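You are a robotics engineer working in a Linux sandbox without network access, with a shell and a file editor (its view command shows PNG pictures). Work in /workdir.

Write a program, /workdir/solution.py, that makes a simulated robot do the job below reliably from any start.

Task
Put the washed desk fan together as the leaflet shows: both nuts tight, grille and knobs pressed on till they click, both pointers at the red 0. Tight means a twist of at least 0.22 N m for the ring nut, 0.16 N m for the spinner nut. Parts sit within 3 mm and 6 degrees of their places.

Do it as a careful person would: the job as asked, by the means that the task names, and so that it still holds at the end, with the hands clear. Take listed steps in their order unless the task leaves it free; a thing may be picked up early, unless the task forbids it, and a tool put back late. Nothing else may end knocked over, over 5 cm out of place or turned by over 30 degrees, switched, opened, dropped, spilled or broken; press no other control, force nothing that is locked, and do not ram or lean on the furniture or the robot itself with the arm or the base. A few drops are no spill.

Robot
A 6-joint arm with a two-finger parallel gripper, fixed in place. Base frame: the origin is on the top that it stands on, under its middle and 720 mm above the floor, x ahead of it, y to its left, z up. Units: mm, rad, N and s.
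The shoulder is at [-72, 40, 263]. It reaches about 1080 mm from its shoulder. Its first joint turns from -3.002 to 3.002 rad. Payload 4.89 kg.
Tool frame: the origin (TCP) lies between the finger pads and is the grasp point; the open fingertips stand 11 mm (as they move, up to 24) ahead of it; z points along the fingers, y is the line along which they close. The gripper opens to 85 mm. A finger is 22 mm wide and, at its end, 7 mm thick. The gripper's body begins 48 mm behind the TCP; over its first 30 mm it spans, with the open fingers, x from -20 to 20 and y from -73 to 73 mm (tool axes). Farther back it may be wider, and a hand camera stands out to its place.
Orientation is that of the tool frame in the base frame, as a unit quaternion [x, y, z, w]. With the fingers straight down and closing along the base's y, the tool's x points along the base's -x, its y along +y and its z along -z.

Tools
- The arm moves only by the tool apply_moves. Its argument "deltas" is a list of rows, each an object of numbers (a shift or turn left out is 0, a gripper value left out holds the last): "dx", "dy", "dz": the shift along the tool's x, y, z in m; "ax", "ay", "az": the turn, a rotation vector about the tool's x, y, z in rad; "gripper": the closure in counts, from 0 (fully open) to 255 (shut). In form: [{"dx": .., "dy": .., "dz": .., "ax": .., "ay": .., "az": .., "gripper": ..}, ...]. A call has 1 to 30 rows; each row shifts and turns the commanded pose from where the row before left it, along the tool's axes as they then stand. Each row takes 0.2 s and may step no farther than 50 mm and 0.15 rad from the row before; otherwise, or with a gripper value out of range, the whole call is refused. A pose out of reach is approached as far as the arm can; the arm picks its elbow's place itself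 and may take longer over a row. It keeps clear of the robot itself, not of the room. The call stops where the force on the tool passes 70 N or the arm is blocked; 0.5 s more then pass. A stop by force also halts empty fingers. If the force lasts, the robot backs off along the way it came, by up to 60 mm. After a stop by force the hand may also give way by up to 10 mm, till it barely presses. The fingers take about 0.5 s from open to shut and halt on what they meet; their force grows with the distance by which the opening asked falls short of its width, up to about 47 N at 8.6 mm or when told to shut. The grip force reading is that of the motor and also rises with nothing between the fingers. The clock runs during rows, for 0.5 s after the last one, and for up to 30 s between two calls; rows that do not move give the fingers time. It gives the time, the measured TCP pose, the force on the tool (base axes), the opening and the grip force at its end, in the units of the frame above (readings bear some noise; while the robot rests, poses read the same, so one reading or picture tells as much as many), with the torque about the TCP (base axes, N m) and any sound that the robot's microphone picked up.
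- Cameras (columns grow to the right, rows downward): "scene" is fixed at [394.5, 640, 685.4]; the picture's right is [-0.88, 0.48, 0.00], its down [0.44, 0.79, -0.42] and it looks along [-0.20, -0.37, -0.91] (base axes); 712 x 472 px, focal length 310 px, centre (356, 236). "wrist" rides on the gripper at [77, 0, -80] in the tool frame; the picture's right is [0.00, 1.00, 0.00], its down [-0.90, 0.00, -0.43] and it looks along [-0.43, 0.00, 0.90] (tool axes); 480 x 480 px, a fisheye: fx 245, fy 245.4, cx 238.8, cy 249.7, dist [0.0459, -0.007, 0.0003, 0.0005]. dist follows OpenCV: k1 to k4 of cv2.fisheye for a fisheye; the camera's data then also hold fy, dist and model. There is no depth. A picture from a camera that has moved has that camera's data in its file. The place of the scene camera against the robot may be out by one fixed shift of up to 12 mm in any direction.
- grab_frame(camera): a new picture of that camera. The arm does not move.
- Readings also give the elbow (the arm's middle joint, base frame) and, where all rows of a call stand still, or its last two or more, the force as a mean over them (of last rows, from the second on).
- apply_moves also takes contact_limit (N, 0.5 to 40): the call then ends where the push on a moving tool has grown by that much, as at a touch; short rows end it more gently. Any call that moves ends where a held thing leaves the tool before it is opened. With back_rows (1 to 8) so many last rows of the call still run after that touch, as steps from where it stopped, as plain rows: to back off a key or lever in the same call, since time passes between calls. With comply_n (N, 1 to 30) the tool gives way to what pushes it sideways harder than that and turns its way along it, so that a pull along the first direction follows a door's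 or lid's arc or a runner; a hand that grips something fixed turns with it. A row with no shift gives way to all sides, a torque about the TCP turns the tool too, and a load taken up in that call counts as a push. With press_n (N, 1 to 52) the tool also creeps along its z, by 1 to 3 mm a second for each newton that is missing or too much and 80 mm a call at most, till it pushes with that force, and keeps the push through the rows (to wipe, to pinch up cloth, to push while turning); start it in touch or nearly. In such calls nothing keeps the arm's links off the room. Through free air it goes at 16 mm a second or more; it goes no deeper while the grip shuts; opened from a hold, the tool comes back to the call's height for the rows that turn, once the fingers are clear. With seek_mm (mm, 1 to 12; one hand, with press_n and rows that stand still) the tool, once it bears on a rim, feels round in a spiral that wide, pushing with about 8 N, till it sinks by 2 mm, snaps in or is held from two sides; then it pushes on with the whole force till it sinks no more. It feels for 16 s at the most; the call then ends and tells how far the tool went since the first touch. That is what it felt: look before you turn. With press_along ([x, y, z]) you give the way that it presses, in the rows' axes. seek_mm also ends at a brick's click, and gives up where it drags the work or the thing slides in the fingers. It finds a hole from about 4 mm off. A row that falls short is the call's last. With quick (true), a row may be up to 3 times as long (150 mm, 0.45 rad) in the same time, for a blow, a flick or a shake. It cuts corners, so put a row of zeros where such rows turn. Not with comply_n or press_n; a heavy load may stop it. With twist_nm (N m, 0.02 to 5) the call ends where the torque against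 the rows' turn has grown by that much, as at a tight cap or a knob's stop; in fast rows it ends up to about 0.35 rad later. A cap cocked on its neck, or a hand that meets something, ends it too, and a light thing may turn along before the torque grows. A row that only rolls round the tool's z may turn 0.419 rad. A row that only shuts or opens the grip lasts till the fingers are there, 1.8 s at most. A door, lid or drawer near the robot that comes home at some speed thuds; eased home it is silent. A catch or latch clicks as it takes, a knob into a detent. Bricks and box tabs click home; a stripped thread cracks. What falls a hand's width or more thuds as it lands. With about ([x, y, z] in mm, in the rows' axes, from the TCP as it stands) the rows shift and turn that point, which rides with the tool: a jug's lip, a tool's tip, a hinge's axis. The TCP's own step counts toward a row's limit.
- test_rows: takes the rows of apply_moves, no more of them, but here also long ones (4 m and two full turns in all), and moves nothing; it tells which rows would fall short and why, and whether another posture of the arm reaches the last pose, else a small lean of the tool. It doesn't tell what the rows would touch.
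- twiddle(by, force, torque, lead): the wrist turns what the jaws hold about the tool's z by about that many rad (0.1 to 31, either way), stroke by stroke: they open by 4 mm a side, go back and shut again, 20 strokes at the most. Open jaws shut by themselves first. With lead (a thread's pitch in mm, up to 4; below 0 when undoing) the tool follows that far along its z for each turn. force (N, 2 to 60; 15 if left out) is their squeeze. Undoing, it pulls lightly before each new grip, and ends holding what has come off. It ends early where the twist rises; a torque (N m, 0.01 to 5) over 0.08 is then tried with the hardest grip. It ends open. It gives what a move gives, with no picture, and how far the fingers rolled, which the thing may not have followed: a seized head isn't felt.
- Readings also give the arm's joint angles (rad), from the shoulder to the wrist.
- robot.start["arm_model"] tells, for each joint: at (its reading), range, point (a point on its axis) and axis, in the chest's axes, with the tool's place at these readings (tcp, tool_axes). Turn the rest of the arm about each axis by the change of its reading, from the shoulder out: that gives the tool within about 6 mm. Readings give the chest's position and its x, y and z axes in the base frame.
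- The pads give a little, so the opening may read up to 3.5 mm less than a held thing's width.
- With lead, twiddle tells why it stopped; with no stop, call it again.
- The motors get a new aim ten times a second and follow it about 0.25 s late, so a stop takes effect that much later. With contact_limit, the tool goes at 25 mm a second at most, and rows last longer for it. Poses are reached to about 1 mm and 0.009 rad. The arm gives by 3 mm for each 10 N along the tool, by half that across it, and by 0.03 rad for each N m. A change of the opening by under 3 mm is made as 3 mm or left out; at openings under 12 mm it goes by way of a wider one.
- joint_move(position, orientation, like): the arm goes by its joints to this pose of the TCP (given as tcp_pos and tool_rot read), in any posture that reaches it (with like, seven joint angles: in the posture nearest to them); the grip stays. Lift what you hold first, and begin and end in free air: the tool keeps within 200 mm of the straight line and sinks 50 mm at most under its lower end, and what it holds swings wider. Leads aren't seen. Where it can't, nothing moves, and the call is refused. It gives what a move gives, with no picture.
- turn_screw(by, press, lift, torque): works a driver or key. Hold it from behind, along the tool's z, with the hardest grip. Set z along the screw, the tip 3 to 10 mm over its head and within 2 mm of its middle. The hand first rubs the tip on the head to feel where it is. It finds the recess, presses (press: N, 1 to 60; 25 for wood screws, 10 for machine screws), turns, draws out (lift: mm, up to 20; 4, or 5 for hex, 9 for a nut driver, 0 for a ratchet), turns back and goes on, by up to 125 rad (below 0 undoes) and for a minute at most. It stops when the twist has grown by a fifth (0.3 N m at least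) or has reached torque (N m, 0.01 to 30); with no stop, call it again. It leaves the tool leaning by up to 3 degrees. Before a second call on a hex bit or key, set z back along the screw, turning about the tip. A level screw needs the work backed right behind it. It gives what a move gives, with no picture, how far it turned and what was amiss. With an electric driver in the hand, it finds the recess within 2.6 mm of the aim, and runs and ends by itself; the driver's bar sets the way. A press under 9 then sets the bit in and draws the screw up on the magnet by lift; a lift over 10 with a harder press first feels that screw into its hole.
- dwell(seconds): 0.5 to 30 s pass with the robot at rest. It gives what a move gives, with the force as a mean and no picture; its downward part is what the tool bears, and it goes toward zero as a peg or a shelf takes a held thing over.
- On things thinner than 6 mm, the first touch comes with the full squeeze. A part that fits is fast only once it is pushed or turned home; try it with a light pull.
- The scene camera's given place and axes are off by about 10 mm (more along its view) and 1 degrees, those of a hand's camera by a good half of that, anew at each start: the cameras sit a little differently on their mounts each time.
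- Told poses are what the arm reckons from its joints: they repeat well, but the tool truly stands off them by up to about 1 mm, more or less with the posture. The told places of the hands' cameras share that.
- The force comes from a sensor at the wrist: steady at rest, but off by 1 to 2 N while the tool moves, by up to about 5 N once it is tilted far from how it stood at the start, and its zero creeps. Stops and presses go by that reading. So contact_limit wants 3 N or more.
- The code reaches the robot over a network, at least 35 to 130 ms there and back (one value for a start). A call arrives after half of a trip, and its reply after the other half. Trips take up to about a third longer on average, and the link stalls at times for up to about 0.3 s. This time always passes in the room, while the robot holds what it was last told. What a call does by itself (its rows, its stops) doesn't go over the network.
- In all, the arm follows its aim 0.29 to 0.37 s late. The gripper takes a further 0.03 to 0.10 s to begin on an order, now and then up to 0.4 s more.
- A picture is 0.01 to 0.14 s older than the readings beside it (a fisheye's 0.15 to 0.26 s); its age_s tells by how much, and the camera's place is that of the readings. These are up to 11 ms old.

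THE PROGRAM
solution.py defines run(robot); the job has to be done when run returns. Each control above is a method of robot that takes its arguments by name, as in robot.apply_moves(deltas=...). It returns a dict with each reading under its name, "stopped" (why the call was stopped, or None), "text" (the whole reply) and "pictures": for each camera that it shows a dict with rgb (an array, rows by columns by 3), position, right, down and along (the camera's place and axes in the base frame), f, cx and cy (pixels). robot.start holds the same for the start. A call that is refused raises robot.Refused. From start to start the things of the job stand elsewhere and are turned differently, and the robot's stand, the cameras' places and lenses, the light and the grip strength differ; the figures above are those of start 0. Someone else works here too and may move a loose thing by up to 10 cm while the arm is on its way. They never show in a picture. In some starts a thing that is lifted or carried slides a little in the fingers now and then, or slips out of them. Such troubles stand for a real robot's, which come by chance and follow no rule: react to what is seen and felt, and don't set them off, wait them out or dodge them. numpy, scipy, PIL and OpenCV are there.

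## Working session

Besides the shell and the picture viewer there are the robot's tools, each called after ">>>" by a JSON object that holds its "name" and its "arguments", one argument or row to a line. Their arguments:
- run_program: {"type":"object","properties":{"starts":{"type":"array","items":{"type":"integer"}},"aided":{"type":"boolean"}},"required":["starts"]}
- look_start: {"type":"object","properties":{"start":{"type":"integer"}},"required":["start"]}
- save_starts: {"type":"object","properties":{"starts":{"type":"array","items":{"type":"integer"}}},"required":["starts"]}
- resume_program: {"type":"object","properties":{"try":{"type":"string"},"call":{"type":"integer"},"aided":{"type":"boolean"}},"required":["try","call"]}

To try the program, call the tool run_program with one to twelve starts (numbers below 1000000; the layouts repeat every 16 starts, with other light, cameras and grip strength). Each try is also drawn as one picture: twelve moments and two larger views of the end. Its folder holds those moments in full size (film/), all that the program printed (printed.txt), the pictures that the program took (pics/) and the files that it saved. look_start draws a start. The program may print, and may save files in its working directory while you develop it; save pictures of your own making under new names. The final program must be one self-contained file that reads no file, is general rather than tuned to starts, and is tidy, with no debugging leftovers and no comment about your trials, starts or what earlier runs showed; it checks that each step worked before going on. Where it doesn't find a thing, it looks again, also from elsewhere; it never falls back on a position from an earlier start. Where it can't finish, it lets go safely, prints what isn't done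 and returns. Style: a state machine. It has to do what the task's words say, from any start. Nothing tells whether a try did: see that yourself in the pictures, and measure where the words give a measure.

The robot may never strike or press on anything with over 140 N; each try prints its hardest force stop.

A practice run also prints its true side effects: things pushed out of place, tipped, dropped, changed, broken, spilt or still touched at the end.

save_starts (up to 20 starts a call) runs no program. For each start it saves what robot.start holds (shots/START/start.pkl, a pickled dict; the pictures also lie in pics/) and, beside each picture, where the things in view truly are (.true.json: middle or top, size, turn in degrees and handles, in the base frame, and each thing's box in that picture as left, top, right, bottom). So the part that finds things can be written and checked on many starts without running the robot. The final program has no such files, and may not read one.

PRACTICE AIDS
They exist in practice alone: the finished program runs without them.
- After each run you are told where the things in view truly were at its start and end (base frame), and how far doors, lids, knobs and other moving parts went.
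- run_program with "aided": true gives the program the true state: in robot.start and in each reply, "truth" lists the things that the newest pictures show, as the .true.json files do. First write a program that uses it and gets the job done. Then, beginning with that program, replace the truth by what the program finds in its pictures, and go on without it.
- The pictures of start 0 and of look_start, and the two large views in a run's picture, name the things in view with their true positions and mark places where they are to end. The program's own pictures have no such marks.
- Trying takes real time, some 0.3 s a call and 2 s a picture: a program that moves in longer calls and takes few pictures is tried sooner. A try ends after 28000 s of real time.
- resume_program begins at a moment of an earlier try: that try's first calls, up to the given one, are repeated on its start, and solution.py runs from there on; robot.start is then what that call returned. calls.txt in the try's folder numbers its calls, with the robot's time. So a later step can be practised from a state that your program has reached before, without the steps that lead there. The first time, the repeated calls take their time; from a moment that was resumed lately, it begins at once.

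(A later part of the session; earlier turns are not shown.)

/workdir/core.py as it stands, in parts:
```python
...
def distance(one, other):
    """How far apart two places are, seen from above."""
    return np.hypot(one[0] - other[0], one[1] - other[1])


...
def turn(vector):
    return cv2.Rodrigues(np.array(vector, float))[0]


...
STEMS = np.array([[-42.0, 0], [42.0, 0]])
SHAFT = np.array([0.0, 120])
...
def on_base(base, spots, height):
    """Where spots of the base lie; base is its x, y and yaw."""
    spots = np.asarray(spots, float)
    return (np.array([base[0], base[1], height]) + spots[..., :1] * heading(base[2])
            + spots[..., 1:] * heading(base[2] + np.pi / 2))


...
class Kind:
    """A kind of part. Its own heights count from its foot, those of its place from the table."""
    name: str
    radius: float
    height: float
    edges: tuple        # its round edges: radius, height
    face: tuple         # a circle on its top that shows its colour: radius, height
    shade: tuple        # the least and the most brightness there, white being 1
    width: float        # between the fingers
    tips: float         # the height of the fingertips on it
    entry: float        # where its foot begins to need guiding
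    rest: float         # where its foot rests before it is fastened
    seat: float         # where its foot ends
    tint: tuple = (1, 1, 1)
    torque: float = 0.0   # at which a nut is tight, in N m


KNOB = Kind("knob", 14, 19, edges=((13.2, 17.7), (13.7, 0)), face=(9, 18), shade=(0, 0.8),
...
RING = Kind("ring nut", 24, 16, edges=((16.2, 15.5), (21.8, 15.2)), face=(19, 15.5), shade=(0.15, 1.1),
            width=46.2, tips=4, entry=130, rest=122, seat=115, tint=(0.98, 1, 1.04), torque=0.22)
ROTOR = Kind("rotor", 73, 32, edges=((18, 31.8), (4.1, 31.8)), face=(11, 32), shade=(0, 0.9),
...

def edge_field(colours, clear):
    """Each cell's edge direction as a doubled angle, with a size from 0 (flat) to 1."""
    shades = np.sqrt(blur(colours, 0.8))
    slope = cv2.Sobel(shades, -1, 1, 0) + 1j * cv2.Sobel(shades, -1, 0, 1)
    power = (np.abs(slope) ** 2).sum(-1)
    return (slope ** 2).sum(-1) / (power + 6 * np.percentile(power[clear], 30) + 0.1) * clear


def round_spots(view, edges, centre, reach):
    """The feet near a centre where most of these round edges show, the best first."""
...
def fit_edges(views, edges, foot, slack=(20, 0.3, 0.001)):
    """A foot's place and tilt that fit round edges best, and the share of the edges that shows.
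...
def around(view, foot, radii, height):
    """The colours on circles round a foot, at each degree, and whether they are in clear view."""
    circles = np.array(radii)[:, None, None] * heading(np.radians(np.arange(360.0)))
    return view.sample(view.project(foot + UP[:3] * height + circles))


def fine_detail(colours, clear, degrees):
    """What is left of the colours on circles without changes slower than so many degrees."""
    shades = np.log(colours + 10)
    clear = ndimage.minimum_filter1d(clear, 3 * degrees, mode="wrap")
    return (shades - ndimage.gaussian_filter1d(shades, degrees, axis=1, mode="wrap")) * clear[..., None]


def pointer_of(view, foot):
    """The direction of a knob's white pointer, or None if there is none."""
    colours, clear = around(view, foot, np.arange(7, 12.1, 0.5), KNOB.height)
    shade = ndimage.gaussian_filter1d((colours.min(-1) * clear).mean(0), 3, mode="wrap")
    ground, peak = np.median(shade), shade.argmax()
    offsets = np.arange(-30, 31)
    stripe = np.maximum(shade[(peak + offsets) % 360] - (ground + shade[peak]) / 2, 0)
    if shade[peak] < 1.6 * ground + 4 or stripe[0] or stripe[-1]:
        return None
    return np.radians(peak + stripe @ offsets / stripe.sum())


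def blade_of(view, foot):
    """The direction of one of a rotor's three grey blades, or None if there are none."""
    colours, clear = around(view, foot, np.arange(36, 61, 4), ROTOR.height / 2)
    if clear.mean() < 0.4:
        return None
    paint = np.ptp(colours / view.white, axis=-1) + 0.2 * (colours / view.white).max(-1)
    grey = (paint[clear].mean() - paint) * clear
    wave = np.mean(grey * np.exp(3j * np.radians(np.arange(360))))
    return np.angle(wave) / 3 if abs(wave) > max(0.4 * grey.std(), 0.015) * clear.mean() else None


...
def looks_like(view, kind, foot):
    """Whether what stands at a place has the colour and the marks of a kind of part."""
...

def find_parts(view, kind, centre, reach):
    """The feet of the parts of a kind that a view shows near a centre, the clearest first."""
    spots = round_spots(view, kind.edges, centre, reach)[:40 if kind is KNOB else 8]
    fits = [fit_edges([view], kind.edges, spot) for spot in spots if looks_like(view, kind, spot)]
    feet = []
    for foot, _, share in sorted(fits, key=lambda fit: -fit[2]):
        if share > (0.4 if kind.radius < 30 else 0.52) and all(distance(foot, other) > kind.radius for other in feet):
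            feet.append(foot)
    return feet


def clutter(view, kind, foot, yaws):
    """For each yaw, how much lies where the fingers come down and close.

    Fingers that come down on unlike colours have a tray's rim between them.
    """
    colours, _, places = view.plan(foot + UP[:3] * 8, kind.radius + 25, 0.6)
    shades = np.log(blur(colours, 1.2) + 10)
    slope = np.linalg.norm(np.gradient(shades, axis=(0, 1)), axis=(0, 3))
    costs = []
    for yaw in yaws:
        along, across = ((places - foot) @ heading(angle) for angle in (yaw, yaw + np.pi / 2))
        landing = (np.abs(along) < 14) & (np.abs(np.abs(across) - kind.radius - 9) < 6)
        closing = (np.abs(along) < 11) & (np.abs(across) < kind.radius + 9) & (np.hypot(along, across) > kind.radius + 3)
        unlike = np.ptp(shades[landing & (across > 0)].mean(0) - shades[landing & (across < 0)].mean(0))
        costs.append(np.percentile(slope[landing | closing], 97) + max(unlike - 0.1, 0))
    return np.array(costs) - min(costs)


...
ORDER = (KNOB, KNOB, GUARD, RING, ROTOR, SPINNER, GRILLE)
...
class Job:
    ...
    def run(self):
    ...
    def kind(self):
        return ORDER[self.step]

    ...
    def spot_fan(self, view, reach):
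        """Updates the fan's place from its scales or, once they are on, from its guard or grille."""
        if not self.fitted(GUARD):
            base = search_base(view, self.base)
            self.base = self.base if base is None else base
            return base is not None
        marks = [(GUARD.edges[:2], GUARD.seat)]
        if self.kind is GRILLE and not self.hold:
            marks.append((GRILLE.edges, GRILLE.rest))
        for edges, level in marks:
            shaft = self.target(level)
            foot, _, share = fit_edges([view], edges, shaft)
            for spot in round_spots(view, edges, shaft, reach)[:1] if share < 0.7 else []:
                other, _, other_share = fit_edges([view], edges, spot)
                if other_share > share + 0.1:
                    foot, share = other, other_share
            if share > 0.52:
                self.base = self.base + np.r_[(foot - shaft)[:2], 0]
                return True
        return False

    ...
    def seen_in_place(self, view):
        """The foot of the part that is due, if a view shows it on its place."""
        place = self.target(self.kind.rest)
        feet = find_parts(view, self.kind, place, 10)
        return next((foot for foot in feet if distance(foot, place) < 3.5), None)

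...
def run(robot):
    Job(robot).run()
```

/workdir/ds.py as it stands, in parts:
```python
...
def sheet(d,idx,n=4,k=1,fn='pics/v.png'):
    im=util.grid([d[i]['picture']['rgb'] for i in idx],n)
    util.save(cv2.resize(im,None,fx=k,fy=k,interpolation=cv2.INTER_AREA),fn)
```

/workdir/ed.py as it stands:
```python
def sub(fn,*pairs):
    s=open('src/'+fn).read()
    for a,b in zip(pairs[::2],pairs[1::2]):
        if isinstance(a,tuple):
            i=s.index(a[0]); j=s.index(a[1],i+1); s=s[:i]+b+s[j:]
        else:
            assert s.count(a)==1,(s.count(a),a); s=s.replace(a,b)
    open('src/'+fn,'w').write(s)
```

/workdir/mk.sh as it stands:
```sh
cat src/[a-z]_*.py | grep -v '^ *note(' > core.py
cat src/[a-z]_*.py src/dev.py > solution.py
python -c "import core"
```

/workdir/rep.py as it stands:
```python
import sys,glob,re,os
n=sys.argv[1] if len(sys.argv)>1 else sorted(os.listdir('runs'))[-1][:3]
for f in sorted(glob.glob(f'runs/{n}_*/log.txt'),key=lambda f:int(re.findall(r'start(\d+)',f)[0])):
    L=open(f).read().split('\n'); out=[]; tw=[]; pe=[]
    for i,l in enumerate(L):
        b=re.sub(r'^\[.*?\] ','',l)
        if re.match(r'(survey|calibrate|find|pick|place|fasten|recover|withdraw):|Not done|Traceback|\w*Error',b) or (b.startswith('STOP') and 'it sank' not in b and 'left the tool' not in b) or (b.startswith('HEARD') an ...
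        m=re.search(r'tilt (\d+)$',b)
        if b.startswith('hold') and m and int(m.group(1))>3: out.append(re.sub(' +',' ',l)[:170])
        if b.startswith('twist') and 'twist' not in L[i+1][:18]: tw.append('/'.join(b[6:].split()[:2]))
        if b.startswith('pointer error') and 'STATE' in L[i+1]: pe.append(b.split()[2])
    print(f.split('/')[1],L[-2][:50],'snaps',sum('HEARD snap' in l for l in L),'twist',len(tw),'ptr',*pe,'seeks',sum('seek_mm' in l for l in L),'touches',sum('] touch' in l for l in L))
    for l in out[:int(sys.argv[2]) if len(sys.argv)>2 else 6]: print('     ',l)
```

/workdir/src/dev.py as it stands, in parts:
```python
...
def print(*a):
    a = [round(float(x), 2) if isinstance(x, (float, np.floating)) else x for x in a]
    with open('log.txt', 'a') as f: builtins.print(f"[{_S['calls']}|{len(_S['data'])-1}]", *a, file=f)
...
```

>>> {"name": "run_program", "arguments": {
  "starts": [17,36,37,38,39,40,41,42,43,46],
  "aided": true
}}

```text
start 17: the program ran to its end; ended at 909 s after 346 calls; force stops 0; side effects: none; picture: runs/032_start17/film.png
truly, at the start (base frame, mm): desk fan base middle [479.0, 369.0, 89.0], turned -175.0 degrees; rear guard middle [697.0, 303.0, 22.0], turned -178.0 degrees; three-winged rotor middle [248.0, 423.0, 20.0], turned -164.0 degrees; pointer knob middle [834.0, 376.0, 14.0], turned 107.0 degrees; pointer knob middle [732.0, 464.0, 14.0], turned -144.0 degrees; ring nut middle [662.0, 469.0, 12.0], turned 5.0 degrees; spinner nut middle [110.0, 428.0, 13.0], turned -52.0 degrees; front grille middle [121.0, 277.0, 40.0], turned 176.0 degrees; desk fan leaflet middle [538.0, -30.0, 133.0], turned 166.0 degrees
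truly, at the end (base frame, mm): desk fan base middle [476.0, 365.0, 89.0], turned -177.0 degrees; rear guard middle [477.0, 331.0, 130.0], turned -164.0 degrees; three-winged rotor middle [476.0, 336.0, 152.0], turned -178.0 degrees; pointer knob middle [513.0, 454.0, 38.0], turned -177.0 degrees; pointer knob middle [430.0, 449.0, 38.0], turned -176.0 degrees; ring nut middle [478.0, 332.0, 123.0], turned 59.0 degrees; front grille middle [477.0, 331.0, 176.0], turned 150.0 degrees; blue parts tray middle [756.0, 351.0, 7.0], turned -178.0 degrees; desk fan leaflet middle [538.0, -30.0, 133.0], turned 166.0 degrees; teal parts tray middle [175.0, 339.0, 7.0], turned 176.0 degrees

start 36: the program ran to its end; ended at 962 s after 381 calls; force stops 0; side effects: none; picture: runs/032_start36/film.png
truly, at the start (base frame, mm): desk fan base middle [453.0, 360.0, 89.0], turned 179.0 degrees; rear guard middle [798.0, 276.0, 22.0], turned 179.0 degrees; three-winged rotor middle [259.0, 420.0, 20.0], turned -161.0 degrees; pointer knob middle [898.0, 421.0, 14.0], turned 154.0 degrees; pointer knob middle [842.0, 438.0, 14.0], turned 64.0 degrees; ring nut middle [672.0, 370.0, 12.0], turned 173.0 degrees; spinner nut middle [64.0, 415.0, 13.0], turned 97.0 degrees; front grille middle [141.0, 268.0, 40.0], turned 179.0 degrees; teal parts tray middle [192.0, 332.0, 7.0], turned 179.0 degrees
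truly, at the end (base frame, mm): desk fan base middle [452.0, 357.0, 89.0], turned 174.0 degrees; rear guard middle [449.0, 324.0, 130.0], turned 120.0 degrees; three-winged rotor middle [446.0, 328.0, 152.0], turned -177.0 degrees; pointer knob middle [502.0, 439.0, 38.0], turned 174.0 degrees; pointer knob middle [419.0, 447.0, 38.0], turned 173.0 degrees; ring nut middle [449.0, 323.0, 123.0], turned -124.0 degrees; spinner nut middle [449.0, 323.0, 177.0], turned 20.0 degrees; front grille middle [449.0, 324.0, 176.0], turned 164.0 degrees; desk fan leaflet middle [566.0, 23.0, 133.0], turned 173.0 degrees; teal parts tray middle [192.0, 332.0, 7.0], turned 179.0 degrees; blue parts tray middle [759.0, 332.0, 7.0], turned 179.0 degrees

start 37: the program ran to its end; ended at 944 s after 402 calls; force stops 0; side effects: none; picture: runs/032_start37/film.png
truly, at the start (base frame, mm): desk fan base middle [464.0, 330.0, 89.0], turned 179.0 degrees; rear guard middle [830.0, 264.0, 22.0], turned -90.0 degrees; three-winged rotor middle [267.0, 439.0, 20.0], turned -164.0 degrees; pointer knob middle [878.0, 491.0, 14.0], turned -48.0 degrees; pointer knob middle [783.0, 482.0, 14.0], turned -116.0 degrees; ring nut middle [656.0, 382.0, 12.0], turned 7.0 degrees; spinner nut middle [115.0, 434.0, 13.0], turned -23.0 degrees; front grille middle [140.0, 294.0, 40.0], turned 176.0 degrees; teal parts tray middle [194.0, 355.0, 7.0], turned 176.0 degrees
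truly, at the end (base frame, mm): desk fan base middle [459.0, 328.0, 89.0], turned 174.0 degrees; rear guard middle [455.0, 295.0, 130.0], turned -84.0 degrees; three-winged rotor middle [454.0, 300.0, 152.0], turned 178.0 degrees; pointer knob middle [511.0, 409.0, 38.0], turned 173.0 degrees; pointer knob middle [427.0, 419.0, 38.0], turned 173.0 degrees; ring nut middle [456.0, 295.0, 123.0], turned 35.0 degrees; spinner nut middle [456.0, 295.0, 177.0], turned -113.0 degrees; front grille middle [455.0, 295.0, 176.0], turned 147.0 degrees; desk fan leaflet middle [442.0, -15.0, 133.0], turned 172.0 degrees; teal parts tray middle [194.0, 355.0, 7.0], turned 176.0 degrees; blue parts tray middle [772.0, 339.0, 7.0], turned -176.0 degrees

start 38: the program ran to its end; ended at 969 s after 410 calls; force stops 0; side effects: none; picture: runs/032_start38/film.png
truly, at the start (base frame, mm): desk fan base middle [470.0, 338.0, 89.0], turned -172.0 degrees; rear guard middle [810.0, 272.0, 22.0], turned -175.0 degrees; three-winged rotor middle [248.0, 437.0, 20.0], turned -158.0 degrees; pointer knob middle [834.0, 472.0, 14.0], turned 86.0 degrees; pointer knob middle [781.0, 437.0, 14.0], turned 25.0 degrees; ring nut middle [692.0, 396.0, 12.0], turned -83.0 degrees; spinner nut middle [74.0, 434.0, 13.0], turned -151.0 degrees; front grille middle [136.0, 280.0, 40.0], turned -178.0 degrees; desk fan leaflet middle [462.0, -10.0, 133.0], turned -176.0 degrees
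truly, at the end (base frame, mm): desk fan base middle [467.0, 332.0, 89.0], turned -179.0 degrees; rear guard middle [467.0, 298.0, 130.0], turned -166.0 degrees; three-winged rotor middle [466.0, 304.0, 152.0], turned 178.0 degrees; pointer knob middle [423.0, 418.0, 38.0], turned -179.0 degrees; pointer knob middle [507.0, 420.0, 38.0], turned -180.0 degrees; ring nut middle [468.0, 299.0, 123.0], turned -46.0 degrees; spinner nut middle [468.0, 299.0, 177.0], turned 119.0 degrees; front grille middle [467.0, 298.0, 176.0], turned 152.0 degrees; desk fan leaflet middle [462.0, -10.0, 133.0], turned -176.0 degrees; teal parts tray middle [184.0, 346.0, 7.0], turned -178.0 degrees; blue parts tray middle [765.0, 323.0, 7.0], turned -175.0 degrees

start 39: the program ran to its end; ended at 960 s after 386 calls; force stops 0; side effects: none; picture: runs/032_start39/film.png
truly, at the start (base frame, mm): desk fan base middle [470.0, 345.0, 89.0], turned 174.0 degrees; rear guard middle [824.0, 283.0, 22.0], turned 126.0 degrees; three-winged rotor middle [263.0, 441.0, 20.0], turned -159.0 degrees; pointer knob middle [818.0, 449.0, 14.0], turned -176.0 degrees; pointer knob middle [767.0, 506.0, 14.0], turned 146.0 degrees; ring nut middle [683.0, 488.0, 12.0], turned -162.0 degrees; spinner nut middle [109.0, 481.0, 13.0], turned -14.0 degrees; front grille middle [149.0, 286.0, 40.0], turned -179.0 degrees; desk fan leaflet middle [451.0, 2.0, 133.0], turned -175.0 degrees; teal parts tray middle [197.0, 352.0, 7.0], turned -179.0 degrees; blue parts tray middle [767.0, 357.0, 7.0], turned -176.0 degrees
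truly, at the end (base frame, mm): desk fan base middle [467.0, 343.0, 89.0], turned 170.0 degrees; rear guard middle [462.0, 310.0, 130.0], turned 136.0 degrees; three-winged rotor middle [459.0, 314.0, 152.0], turned -180.0 degrees; pointer knob middle [523.0, 420.0, 38.0], turned 169.0 degrees; pointer knob middle [440.0, 435.0, 38.0], turned 170.0 degrees; ring nut middle [461.0, 310.0, 123.0], turned 103.0 degrees; spinner nut middle [461.0, 310.0, 177.0], turned -86.0 degrees; front grille middle [462.0, 310.0, 176.0], turned 154.0 degrees; desk fan leaflet middle [451.0, 2.0, 133.0], turned -175.0 degrees; teal parts tray middle [197.0, 352.0, 7.0], turned -179.0 degrees; blue parts tray middle [767.0, 357.0, 7.0], turned -176.0 degrees

start 40: the program ran to its end; ended at 928 s after 354 calls; force stops 0; side effects: none; picture: runs/032_start40/film.png
truly, at the start (base frame, mm): desk fan base middle [452.0, 349.0, 89.0], turned 179.0 degrees; rear guard middle [692.0, 269.0, 22.0], turned 54.0 degrees; three-winged rotor middle [249.0, 423.0, 20.0], turned -163.0 degrees; pointer knob middle [871.0, 436.0, 14.0], turned -80.0 degrees; pointer knob middle [739.0, 454.0, 14.0], turned 168.0 degrees; ring nut middle [656.0, 468.0, 12.0], turned 140.0 degrees; spinner nut middle [55.0, 463.0, 13.0], turned -65.0 degrees; front grille middle [124.0, 276.0, 40.0], turned 177.0 degrees; desk fan leaflet middle [556.0, -58.0, 133.0], turned 178.0 degrees
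truly, at the end (base frame, mm): desk fan base middle [448.0, 345.0, 89.0], turned 176.0 degrees; rear guard middle [446.0, 312.0, 130.0], turned 56.0 degrees; three-winged rotor middle [443.0, 316.0, 152.0], turned -178.0 degrees; pointer knob middle [496.0, 429.0, 38.0], turned 176.0 degrees; pointer knob middle [412.0, 435.0, 38.0], turned 174.0 degrees; ring nut middle [445.0, 312.0, 123.0], turned 46.0 degrees; spinner nut middle [445.0, 312.0, 177.0], turned -22.0 degrees; front grille middle [446.0, 312.0, 176.0], turned 150.0 degrees; teal parts tray middle [177.0, 338.0, 7.0], turned 177.0 degrees; blue parts tray middle [751.0, 326.0, 7.0], turned 177.0 degrees; desk fan leaflet middle [556.0, -58.0, 133.0], turned 178.0 degrees

start 41: the program ran to its end; ended at 936 s after 374 calls; force stops 0; side effects: none; picture: runs/032_start41/film.png
truly, at the start (base frame, mm): desk fan base middle [466.0, 286.0, 89.0], turned 6.0 degrees; rear guard middle [760.0, 236.0, 22.0], turned -2.0 degrees; three-winged rotor middle [249.0, 427.0, 20.0], turned -158.0 degrees; pointer knob middle [919.0, 396.0, 10.0], turned -144.0 degrees; pointer knob middle [767.0, 454.0, 14.0], turned -177.0 degrees; ring nut middle [643.0, 438.0, 12.0], turned -140.0 degrees; spinner nut middle [71.0, 456.0, 13.0], turned -11.0 degrees; front grille middle [138.0, 270.0, 40.0], turned -178.0 degrees; teal parts tray middle [186.0, 336.0, 7.0], turned -178.0 degrees
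truly, at the end (base frame, mm): desk fan base middle [461.0, 289.0, 89.0], turned 8.0 degrees; rear guard middle [457.0, 323.0, 130.0], turned -159.0 degrees; three-winged rotor middle [454.0, 327.0, 152.0], turned -178.0 degrees; pointer knob middle [432.0, 197.0, 38.0], turned 10.0 degrees; ring nut middle [456.0, 322.0, 123.0], turned -150.0 degrees; front grille middle [457.0, 323.0, 176.0], turned 156.0 degrees; teal parts tray middle [186.0, 336.0, 7.0], turned -178.0 degrees; blue parts tray middle [744.0, 320.0, 7.0], turned 179.0 degrees; desk fan leaflet middle [530.0, -50.0, 133.0], turned -169.0 degrees

start 42: the program ran to its end; ended at 952 s after 384 calls; force stops 0; side effects: none; picture: runs/032_start42/film.png
truly, at the start (base frame, mm): desk fan base middle [485.0, 365.0, 89.0], turned 176.0 degrees; rear guard middle [828.0, 283.0, 22.0], turned -174.0 degrees; three-winged rotor middle [270.0, 409.0, 20.0], turned -167.0 degrees; pointer knob middle [898.0, 454.0, 14.0], turned 149.0 degrees; pointer knob middle [704.0, 460.0, 14.0], turned 26.0 degrees; ring nut middle [663.0, 344.0, 12.0], turned -176.0 degrees; spinner nut middle [98.0, 401.0, 13.0], turned -79.0 degrees; front grille middle [136.0, 270.0, 40.0], turned 173.0 degrees; teal parts tray middle [193.0, 329.0, 7.0], turned 173.0 degrees
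truly, at the end (base frame, mm): desk fan base middle [482.0, 362.0, 89.0], turned 171.0 degrees; rear guard middle [476.0, 329.0, 130.0], turned 4.0 degrees; three-winged rotor middle [475.0, 333.0, 152.0], turned -178.0 degrees; pointer knob middle [538.0, 440.0, 38.0], turned 170.0 degrees; pointer knob middle [455.0, 454.0, 38.0], turned 171.0 degrees; ring nut middle [477.0, 329.0, 123.0], turned -143.0 degrees; front grille middle [476.0, 329.0, 176.0], turned 147.0 degrees; teal parts tray middle [193.0, 329.0, 7.0], turned 173.0 degrees; blue parts tray middle [782.0, 333.0, 7.0], turned -174.0 degrees; desk fan leaflet middle [497.0, -53.0, 133.0], turned 172.0 degrees

start 43: the program ran to its end; ended at 898 s after 368 calls; force stops 0; side effects: none; picture: runs/032_start43/film.png
truly, at the start (base frame, mm): desk fan base middle [419.0, 276.0, 89.0], turned -3.0 degrees; rear guard middle [780.0, 302.0, 22.0], turned 174.0 degrees; three-winged rotor middle [210.0, 423.0, 20.0], turned -162.0 degrees; pointer knob middle [863.0, 490.0, 14.0], turned -33.0 degrees; pointer knob middle [694.0, 460.0, 14.0], turned -57.0 degrees; ring nut middle [610.0, 430.0, 12.0], turned 89.0 degrees; spinner nut middle [41.0, 453.0, 13.0], turned 113.0 degrees; front grille middle [89.0, 273.0, 40.0], turned 178.0 degrees; blue parts tray middle [720.0, 353.0, 7.0], turned 178.0 degrees
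truly, at the end (base frame, mm): desk fan base middle [412.0, 278.0, 89.0], turned -3.0 degrees; rear guard middle [415.0, 311.0, 130.0], turned 3.0 degrees; three-winged rotor middle [412.0, 316.0, 152.0], turned -176.0 degrees; pointer knob middle [449.0, 189.0, 38.0], turned -3.0 degrees; pointer knob middle [365.0, 194.0, 38.0], turned -4.0 degrees; ring nut middle [414.0, 311.0, 123.0], turned 78.0 degrees; spinner nut middle [414.0, 311.0, 177.0], turned 6.0 degrees; front grille middle [415.0, 311.0, 176.0], turned 152.0 degrees; teal parts tray middle [141.0, 337.0, 7.0], turned 178.0 degrees; blue parts tray middle [720.0, 356.0, 7.0], turned 178.0 degrees; desk fan leaflet middle [385.0, -75.0, 133.0], turned 179.0 degrees
truly, parts that move: pedal bin lid turns from 0 (shut) to 94 (open) degrees: -0 at the start, -0 to -0 on the way, -0 at the end

start 46: the program ran to its end; ended at 989 s after 519 calls; force stops 0; side effects: none; picture: runs/032_start46/film.png
truly, at the start (base frame, mm): desk fan base middle [494.0, 343.0, 89.0], turned 180.0 degrees; rear guard middle [783.0, 234.0, 23.0], turned -113.0 degrees; three-winged rotor middle [259.0, 408.0, 20.0], turned -166.0 degrees; pointer knob middle [859.0, 403.0, 14.0], turned 168.0 degrees; pointer knob middle [702.0, 508.0, 10.0], turned -99.0 degrees; ring nut middle [663.0, 438.0, 12.0], turned -84.0 degrees; spinner nut middle [85.0, 485.0, 13.0], turned 103.0 degrees; front grille middle [127.0, 268.0, 40.0], turned 174.0 degrees; teal parts tray middle [184.0, 327.0, 7.0], turned 174.0 degrees
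truly, at the end (base frame, mm): desk fan base middle [489.0, 341.0, 89.0], turned 177.0 degrees; rear guard middle [487.0, 307.0, 130.0], turned -105.0 degrees; three-winged rotor middle [486.0, 312.0, 152.0], turned -180.0 degrees; pointer knob middle [536.0, 425.0, 38.0], turned 176.0 degrees; pointer knob middle [452.0, 430.0, 38.0], turned 176.0 degrees; ring nut middle [488.0, 307.0, 123.0], turned -72.0 degrees; spinner nut middle [85.0, 485.0, 13.0], turned 103.0 degrees; front grille middle [127.0, 268.0, 40.0], turned 174.0 degrees; blue parts tray middle [780.0, 330.0, 7.0], turned -176.0 degrees; blue t-shirt middle [1063.0, 161.0, 32.0], its own corners (two of the hem, then the upper outer ends) [[984.0, 157.0, 1.0], [1056.0, 165.0, 1.0], [1112.0, 63.0, 1.0], [1008.0, 238.0, 1.0]], the middle of its top edge [1147.0, 139.0, 5.0], 20% lying open
```

```bash
cd /workdir; python rep.py 032 8; for f in runs/032_*/log.txt; do awk '/STATE place 6/{p=1} p&&/rim|touch|\{|top/' $f | sed 's/^\[[^]]*\]//' | tr -s ' ' | cut -c1-42 | tr '\n' ';' | cut -c1-190; echo; done
```

```text
032_start17 [346|67] The fan is put together. snaps 3 twist 4 ptr 0.25 -0.86 seeks 1 touches 7
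032_start36 [381|74] The fan is put together. snaps 3 twist 8 ptr 0.75 0.59 seeks 2 touches 7
032_start37 [402|73] The fan is put together. snaps 3 twist 10 ptr 0.82 0.07 seeks 1 touches 7
032_start38 [410|75] The fan is put together. snaps 3 twist 12 ptr 1.16 -0.15 seeks 1 touches 8
032_start39 [386|77] The fan is put together. snaps 3 twist 8 ptr 1.74 0.34 seeks 1 touches 7
      [66|19] pick: the knob is no longer where it was
032_start40 [354|68] The fan is put together. snaps 3 twist 6 ptr 0.1 1.62 seeks 0 touches 7
032_start41 [374|69] The fan is put together. snaps 3 twist 9 ptr -1.36 0.67 seeks 2 touches 7
032_start42 [384|75] The fan is put together. snaps 3 twist 8 ptr 0.31 -0.36 seeks 1 touches 7
      [264|54] pick: the spinner nut is no longer where it was
032_start43 [368|70] The fan is put together. snaps 3 twist 7 ptr 0.75 -0.36 seeks 1 touches 7
032_start46 [519|167] Not done: rotor, spinner nut, front gril snaps 2 twist 5 ptr 0.86 0.8 seeks 1 touches 5
      [240|51] fasten: the rotor isn't on its place
      [246|53] fasten: the rotor isn't on its place
      [284|69] find: the rotor is nowhere to be seen
      [324|86] find: the rotor is nowhere to be seen
      [362|102] find: the rotor is nowhere to be seen
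      [398|117] find: the rotor is nowhere to be seen
      [439|134] find: the rotor is nowhere to be seen
      [477|150] find: the rotor is nowhere to be seen
 rim [-0.4 0.2 -0.07] 0.99; touch [476.1 330.85 141.93] [0.2, 0.2, 0.; rim [ 0.53 0.17 -0.4 ] 0.45; rim [ 0.12 0.12 -0.1 ] 0.91; top [-0.4 0.51 0.92 0. 0.01 -0. ];

 rim [ 0.11 0.15 -0.07] 0.97; touch [449.46 324.25 141.87] [-0.1, -0.6,; rim [-0.02 0.02 -0.45] 0.39; rim [-0.02 -0.34 -0.04] 0.91; top [ 0.5 -0. 0.42 -0. -0. 0. ];

 rim [ 0.28 -0.09 0.15] 0.98; touch [456.08 295.03 141.79] [0.2, -0.3, ; rim [-0.11 0.07 -0.23] 0.43; rim [-0.02 0.06 -0.04] 0.89; top [ 0.19 0.02 1.42 0.01 -0. 0. ];

 rim [ 0.03 0.06 -0. ] 0.96; touch [467.25 298.38 141.68] [0.4, 0.7, 0; rim [-0.57 -0.74 -0.06] 0.44; rim [ 0.12 -0.43 0.05] 0.96; top [-0.35 -0.15 1.02 -0. -0. -0. ];

 rim [ 0.12 0.12 -0.07] 0.98; touch [462.37 309.31 141.74] [-0.2, 1.1, ; rim [ 0.44 -0.44 -0.31] 0.43; rim [ 0.41 -0.37 -0.19] 0.9; top [-0.1 -0.14 0.82 0. -0. 0. ];

 rim [ 0.03 0.07 -0.11] 0.97; touch [446.64 312.27 141.58] [0.0, -0.6, ; rim [-0.26 -0.07 -0.3 ] 0.45; rim [-0.01 0.14 -0.15] 0.91; top [ 0.42 0.22 1.62 -0. 0. 0. ];

 rim [-0.15 -0.14 0.08] 0.99; touch [457.1 323.15 141.82] [0.6, -0.1, -; rim [-0.1 0.05 -0.22] 0.46; rim [0.17 0.14 0.11] 0.91; top [-0.06 0.25 1.12 0. -0. 0. ];

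 rim [ 0.54 0.44 -0.15] 0.98; touch [477.24 329.36 141.39] [-0.3, 0.3, ; rim [ 0.07 -0.39 -0.24] 0.38; rim [-0.31 -0.37 -0.36] 0.89; top [0.01 0.26 1.62 0. 0.01 0. ];

 rim [ 0.14 0.19 -0.08] 1.0; touch [415.47 311.46 141.4 ] [-0.1, 0.0, ; rim [ 0.67 1.38 -0.4 ] 0.33; rim [ 0.24 -0.02 -0.28] 0.91; top [-0.3 0.32 1.02 0. -0.01 0. ];
```

```bash
cd /workdir && cat > t12.py <<'E'
import ds,util,core,numpy as np,glob,re,collections
from core import *
def stats(view,kind,foot):
    colours, clear = around(view, foot, [kind.face[0], kind.radius + 9], kind.face[1])
    colours = (colours + 4) / view.white
    shade = colours[..., 1]
    off = np.linalg.norm(np.log(colours / shade[..., None] / kind.tint), axis=-1)
    f,_,share=fit_edges([view],kind.edges,foot)
    return np.percentile(shade[0],[35,65]),np.percentile(off[0],65).round(2),round(share,2),looks_like(view,kind,f)
if __name__=='__main__':
  a=ds.run('032_start46')
  for i in (51,52,53):
    v=a[i]['view']; f=on_base(a[i]['base'],SHAFT,136); print(stats(v,ROTOR,f),blade_of(v,f))
    colours, clear = around(v, f, np.arange(36, 61, 4), 16)
    paint = np.ptp(colours / v.white, axis=-1) + 0.2 * (colours / v.white).max(-1)
    grey = (paint[clear].mean() - paint) * clear
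    print(abs(np.mean(grey * np.exp(3j * np.radians(np.arange(360))))),grey.std())
  ds.sheet(a,[51,52],2)
E
python t12.py
```

```text
(array([0.72, 0.84]), np.float64(0.08), np.float64(0.66), True) None
0.029042602954606988 0.07323374
(array([0.7 , 0.81]), np.float64(0.08), np.float64(0.69), True) None
0.02764325282109339 0.07019282
(array([0.65, 0.77]), np.float64(0.08), np.float64(0.63), False) None
0.025499799227984933 0.06553394
```

View /workdir/pics/v.png

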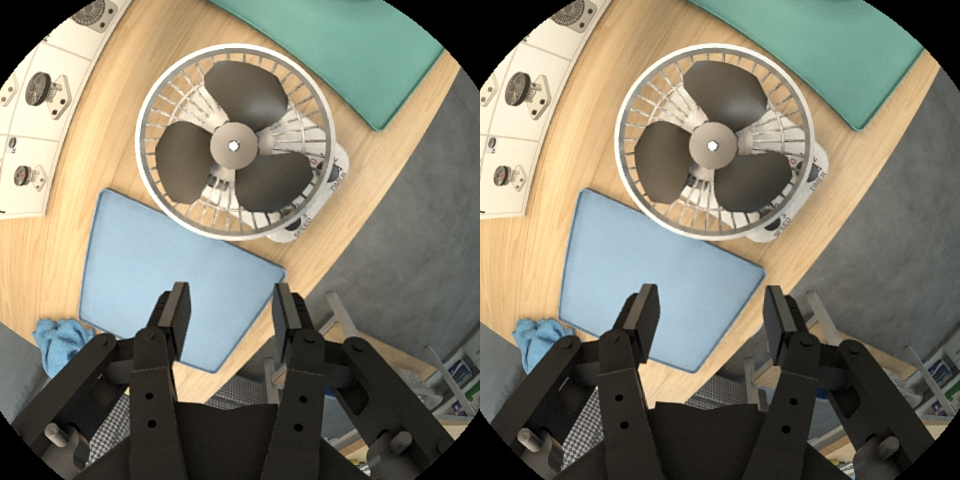

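```bash
cd /workdir && cat > t13.py <<'E'
import ds,util,core,numpy as np,glob,re,collections,sys
from core import *
def mark(view,kind,foot):
    if kind is ROTOR:
        colours, clear = around(view, foot, np.arange(36, 61, 4), 16)
        paint = np.ptp(colours / view.white, axis=-1) + 0.2 * (colours / view.white).max(-1)
        grey = (paint[clear].mean() - paint) * clear
        w=abs(np.mean(grey * np.exp(3j * np.radians(np.arange(360)))))
        return w/grey.std()/clear.mean(), w/clear.mean()*10
    if kind is KNOB:
        colours, clear = around(view, foot, np.arange(7, 12.1, 0.5), KNOB.height)
        shade = ndimage.gaussian_filter1d((colours.min(-1) * clear).mean(0), 3, mode="wrap")
        return (shade.max()-4)/np.median(shade),(shade.max()-np.median(shade))/view.white[1]
    if kind is RING:
        colours, clear = around(view, foot, [21.7, 22.3, 22.9], RING.height - 0.5)
        power = (np.abs(np.fft.rfft(fine_detail(colours, clear, 12).mean(0), axis=0)) ** 2).sum(-1)
        return power[11:14].sum()/power.sum(),0
    return 0,0
def stats(view,kind,foot):
    foot,_,share=fit_edges([view],kind.edges,foot)
    colours, clear = around(view, foot, [kind.face[0], kind.radius + 9], kind.face[1])
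    colours = (colours + 4) / view.white
    shade = colours[..., 1]
    off = np.linalg.norm(np.log(colours / shade[..., None] / kind.tint), axis=-1)
    blends = np.linalg.norm(np.log(colours[1] / np.median(colours[0], 0)), axis=-1) < 0.25
    return np.r_[np.percentile(shade[0],[35,65]),np.percentile(off[0],65),share,blends.mean(),mark(view,kind,foot)]
W=collections.defaultdict(list)
for r in sorted(glob.glob('runs/0[2-9][0-9]_*')):
    if r[5:8]<sys.argv[1] or not glob.glob(r+'/data.pkl'): continue
    d=ds.run(r[5:])
    for i,x in enumerate(d[:-1]):
        k=ORDER[x['step']]; ts=[t for t in x['truth'] if k.name in t['name']]
        if not ts: continue
        if 'find' in x['tag'] and 'pick' in d[i+1]['tag']: w='over'
        elif 'fasten look_at_place' in x['tag'] or 'set_pointer' in x['tag']: w='place'
        else: continue
        v=x['view']; ref=v.eye if w=='over' else on_base(x['base'],STEMS[x['step']] if k is KNOB else SHAFT,0)
        t=min(ts,key=lambda t:distance(t['centre'],ref)); c=np.r_[t['centre'][:2],t['foot_top_z'][0]]
        if t['tilt']>4: continue
        if k is ROTOR: c+=turn([0,0,np.radians(t['yaw'])])@[-2.1,4.5,0]
        W[k.name,w].append(stats(v,k,c))
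        if w=='place' and 2<=x['step']<6:
            n=ORDER[x['step']+1]; W[n.name,'absent'].append(stats(v,n,np.r_[c[:2],n.rest]))
print('shade35 shade65 off share blends mark1 mark2')
for k in sorted(W): w=np.array(W[k]); print(k[0][:7].ljust(7),k[1].ljust(6),len(w),w.min(0),w.max(0))
E
python t13.py 022
```

```text
shade35 shade65 off share blends mark1 mark2
front g absent 44 [0.37 0.41 0.49 0.17 0.   0.   0.  ] [0.6  0.63 0.83 0.39 0.03 0.   0.  ]
front g over   51 [0.36 0.38 0.02 0.54 0.01 0.   0.  ] [0.61 0.66 0.07 0.85 0.23 0.   0.  ]
front g place  3 [0.43 0.45 0.03 0.39 0.01 0.   0.  ] [0.61 0.72 0.06 0.93 0.19 0.   0.  ]
knob    over   105 [0.18 0.21 0.03 0.59 0.   2.76 0.5 ] [0.36 0.53 0.08 1.   0.03 4.86 0.87]
knob    place  352 [0.09 0.15 0.03 0.7  0.   2.03 0.47] [0.68 0.71 0.1  1.   0.05 6.2  0.89]
rear gu over   59 [0.87 0.93 0.01 0.94 0.   0.   0.  ] [1.2  1.26 0.08 1.   0.08 0.   0.  ]
rear gu place  49 [0.91 0.95 0.01 0.7  0.09 0.   0.  ] [1.22 1.35 0.04 0.83 0.31 0.   0.  ]
ring nu absent 49 [0.79 0.85 0.03 0.24 0.29 0.04 0.  ] [1.05 1.35 0.07 0.49 0.72 0.25 0.  ]
ring nu over   50 [0.48 0.5  0.01 0.65 0.14 0.64 0.  ] [0.86 0.89 0.05 0.8  0.75 0.96 0.  ]
ring nu place  52 [0.52 0.55 0.02 0.47 0.08 0.9  0.  ] [0.88 0.95 0.06 0.69 0.34 0.98 0.  ]
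rotor   absent 52 [0.48 0.53 0.01 0.26 0.   0.01 0.01] [0.88 0.98 0.06 0.57 0.33 0.12 0.06]
rotor   over   53 [0.25 0.27 0.07 0.53 0.   0.52 0.41] [0.41 0.44 0.11 0.9  0.01 0.58 0.65]
rotor   place  48 [0.28 0.37 0.06 0.54 0.01 0.4  0.22] [0.72 0.84 0.1  0.81 0.4  0.48 0.31]
spinner absent 48 [0.27 0.37 0.73 0.24 0.04 0.   0.  ] [0.76 0.85 0.78 0.51 0.21 0.   0.  ]
spinner over   48 [0.31 0.39 0.09 0.68 0.   0.   0.  ] [0.51 0.58 0.14 0.97 0.   0.   0.  ]
spinner place  44 [0.44 0.47 0.04 0.35 0.   0.   0.  ] [0.68 0.73 0.16 1.   0.   0.   0.  ]
```

```bash
cd /workdir && python - <<'E'
from ed import sub
sub('e_parts.py','''    face: tuple ''','''    share: float        # how much of them has to show
    face: tuple ''',
('KNOB = Kind(','def edge_field'),'''KNOB = Kind("knob", 14, 19, edges=((13.2, 17.7), (13.7, 0)), share=0.42,
            face=(9, 18), shade=(0, 0.95), width=27.8, tips=5, entry=40, rest=29, seat=28)
GUARD = Kind("rear guard", 87, 36, edges=((87, 36), (83, 36), (37.1, 3), (16.3, 3)), share=0.55,
             face=(31, 3), shade=(0.4, 2), width=2.5, tips=25, entry=130, rest=111.5, seat=111.5)
RING = Kind("ring nut", 24, 16, edges=((16.2, 15.5), (21.8, 15.2)), share=0.42,
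            face=(19, 15.5), shade=(0.15, 1.25), width=46.2, tips=4, entry=130, rest=122, seat=115,
            tint=(0.98, 1, 1.04), torque=0.22)
ROTOR = Kind("rotor", 73, 32, edges=((18, 31.8), (4.1, 31.8)), share=0.42,
             face=(11, 32), shade=(0, 1.2), width=34, tips=20.8, entry=178, rest=136, seat=136)
SPINNER = Kind("spinner nut", 15, 17, edges=((13.8, 10.8), (13.8, 0)), share=0.4,
               face=(7, 15), shade=(0.1, 1.1), width=28.5, tips=3.5, entry=178, rest=176, seat=168,
               tint=(1.65, 1, 0.52), torque=0.16)
GRILLE = Kind("front grille", 91, 72, edges=((90.9, 37.5), (20.8, 68.3)), share=0.45,
              face=(12, 71), shade=(0, 1.1), width=41, tips=60, entry=148, rest=141, seat=140)


''','max(0.4 * grey.std(), 0.015)','max(0.3 * grey.std(), 0.012)','1.6 * ground + 4','1.45 * ground + 4',
('def find_parts(','def clutter'),'''def find_parts(view, kind, centre, reach, leeway=0.0):
    """The feet of the parts of a kind that a view shows near a centre, the clearest first."""
    spots = [centre, *round_spots(view, kind.edges, centre, reach)[:40 if kind is KNOB else 8]]
    fits = [fit_edges([view], kind.edges, spot) for spot in spots if looks_like(view, kind, spot)]
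    feet = []
    for foot, _, share in sorted(fits, key=lambda fit: -fit[2]):
        if share > kind.share - leeway and all(distance(foot, other) > kind.radius for other in feet):
            feet.append(foot)
    return feet


''')
sub('f_job.py','find_parts(view, self.kind, place, 10)','find_parts(view, self.kind, place, 10, leeway=0.1)',
'marks.append((GRILLE.edges, GRILLE.rest))','marks.insert(0, (GRILLE.edges, GRILLE.rest))')
E
sh mk.sh; cat > t14.py <<'E'
import ds,util,core,numpy as np,glob,re,collections,sys,multiprocessing as mp,cv2
from core import *
cv2.setNumThreads(1)
def one(r):
    d=ds.run(r[5:]); out=[]
    for i,x in enumerate(d[:90]):
        if not ('find' in x['tag'] or 'survey' in x['tag']): continue
        v=x['view']
        for k in (KNOB,GUARD,RING,ROTOR,SPINNER,GRILLE):
            if k not in ORDER[x['step']:]: continue
            ts=[t for t in x['truth'] if k.name in t['name']]
            for lv in ((4,28,k.rest) if k is ORDER[x['step']] or i<3 else (4,)):
                feet=find_parts(v,k,np.r_[v.eye[:2],lv],0.72*v.eye[2])
                for f in feet:
                    if all(distance(f,t['centre'])>20 for t in ts):
                        near=min(x['truth'],key=lambda t:distance(f,t['centre']))
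                        out.append(('FP',k.name,lv,r[5:],i,f[:2].round(),near['name'],round(distance(f,near['centre']))))
                if lv==4:
                  for t in ts:
                    if t['foot_top_z'][0]<8 and distance(t['centre'],v.eye)<0.45*v.eye[2] and all(distance(f,t['centre'])>20 for f in feet): out.append(('miss',k.name,lv,r[5:],i))
                if feet: break
    return out
if __name__=='__main__':
    R=[r for p in sys.argv[1:] for r in sorted(glob.glob(f'runs/{p}_*'))]
    O=sum(mp.Pool(2).map(one,R),[]); C=collections.defaultdict(list)
    for o in O: C[o[:3]].append(o[3:])
    for k in sorted(C):
        print(k,len(C[k]),collections.Counter(c[3] for c in C[k]) if k[0]=='FP' else ''); print('     ',*C[k][:3])
E
time OMP_NUM_THREADS=1 python t14.py 032 031
```

```text
('FP', 'front grille', 4) 3 Counter({'rear guard': 2, 'desk fan base': 1})
      ('032_start39', 25, array([829., 283.]), 'rear guard', 5) ('032_start42', 18, array([559., 361.]), 'desk fan base', 74) ('031_start35', 2, array([811., 173.]), 'rear guard', 7)
('FP', 'front grille', 28) 1 Counter({'front grille': 1})
      ('032_start41', 1, array([169., 275.]), 'front grille', 31)
('FP', 'knob', 4) 91 Counter({'rear guard': 69, 'blue parts tray': 21, 'ring nut': 1})
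      ('032_start17', 1, array([679., 353.]), 'rear guard', 53) ('032_start17', 2, array([741., 328.]), 'blue parts tray', 28) ('032_start17', 2, array([725., 344.]), 'blue parts tray', 31)
('FP', 'knob', 28) 3 Counter({'rear guard': 2, 'blue parts tray': 1})
      ('032_start41', 1, array([734., 169.]), 'rear guard', 72) ('031_start31', 1, array([700., 347.]), 'blue parts tray', 65) ('031_start31', 1, array([709., 262.]), 'rear guard', 29)
('FP', 'ring nut', 4) 5 Counter({'rear guard': 4, 'blue parts tray': 1})
      ('032_start17', 27, array([787., 223.]), 'rear guard', 80) ('032_start41', 1, array([702., 219.]), 'rear guard', 61) ('032_start41', 1, array([704., 261.]), 'rear guard', 61)
('FP', 'rotor', 4) 34 Counter({'pointer knob': 12, 'blue parts tray': 12, 'rear guard': 8, 'desk fan leaflet': 1, 'ring nut': 1})
      ('032_start36', 1, array([597., 102.]), 'desk fan leaflet', 85) ('032_start36', 10, array([854., 324.]), 'rear guard', 74) ('032_start36', 10, array([852., 432.]), 'pointer knob', 12)
('FP', 'rotor', 28) 5 Counter({'blue parts tray': 2, 'pointer knob': 2, 'ring nut': 1})
      ('032_start36', 2, array([741., 319.]), 'blue parts tray', 22) ('032_start46', 56, array([503., 301.]), 'ring nut', 16) ('032_start46', 59, array([477., 411.]), 'pointer knob', 32)
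('FP', 'rotor', 136) 8 Counter({'rear guard': 6, 'pointer knob': 2})
      ('032_start36', 50, array([498., 395.]), 'pointer knob', 45) ('032_start46', 88, array([404., 278.]), 'rear guard', 87) ('031_start12', 52, array([489., 272.]), 'rear guard', 79)
('miss', 'front grille', 4) 4 
      ('031_start17', 81) ('031_start17', 87) ('031_start17', 88)
real	3m24.461s
user	6m35.316s
sys	0m5.629s
```

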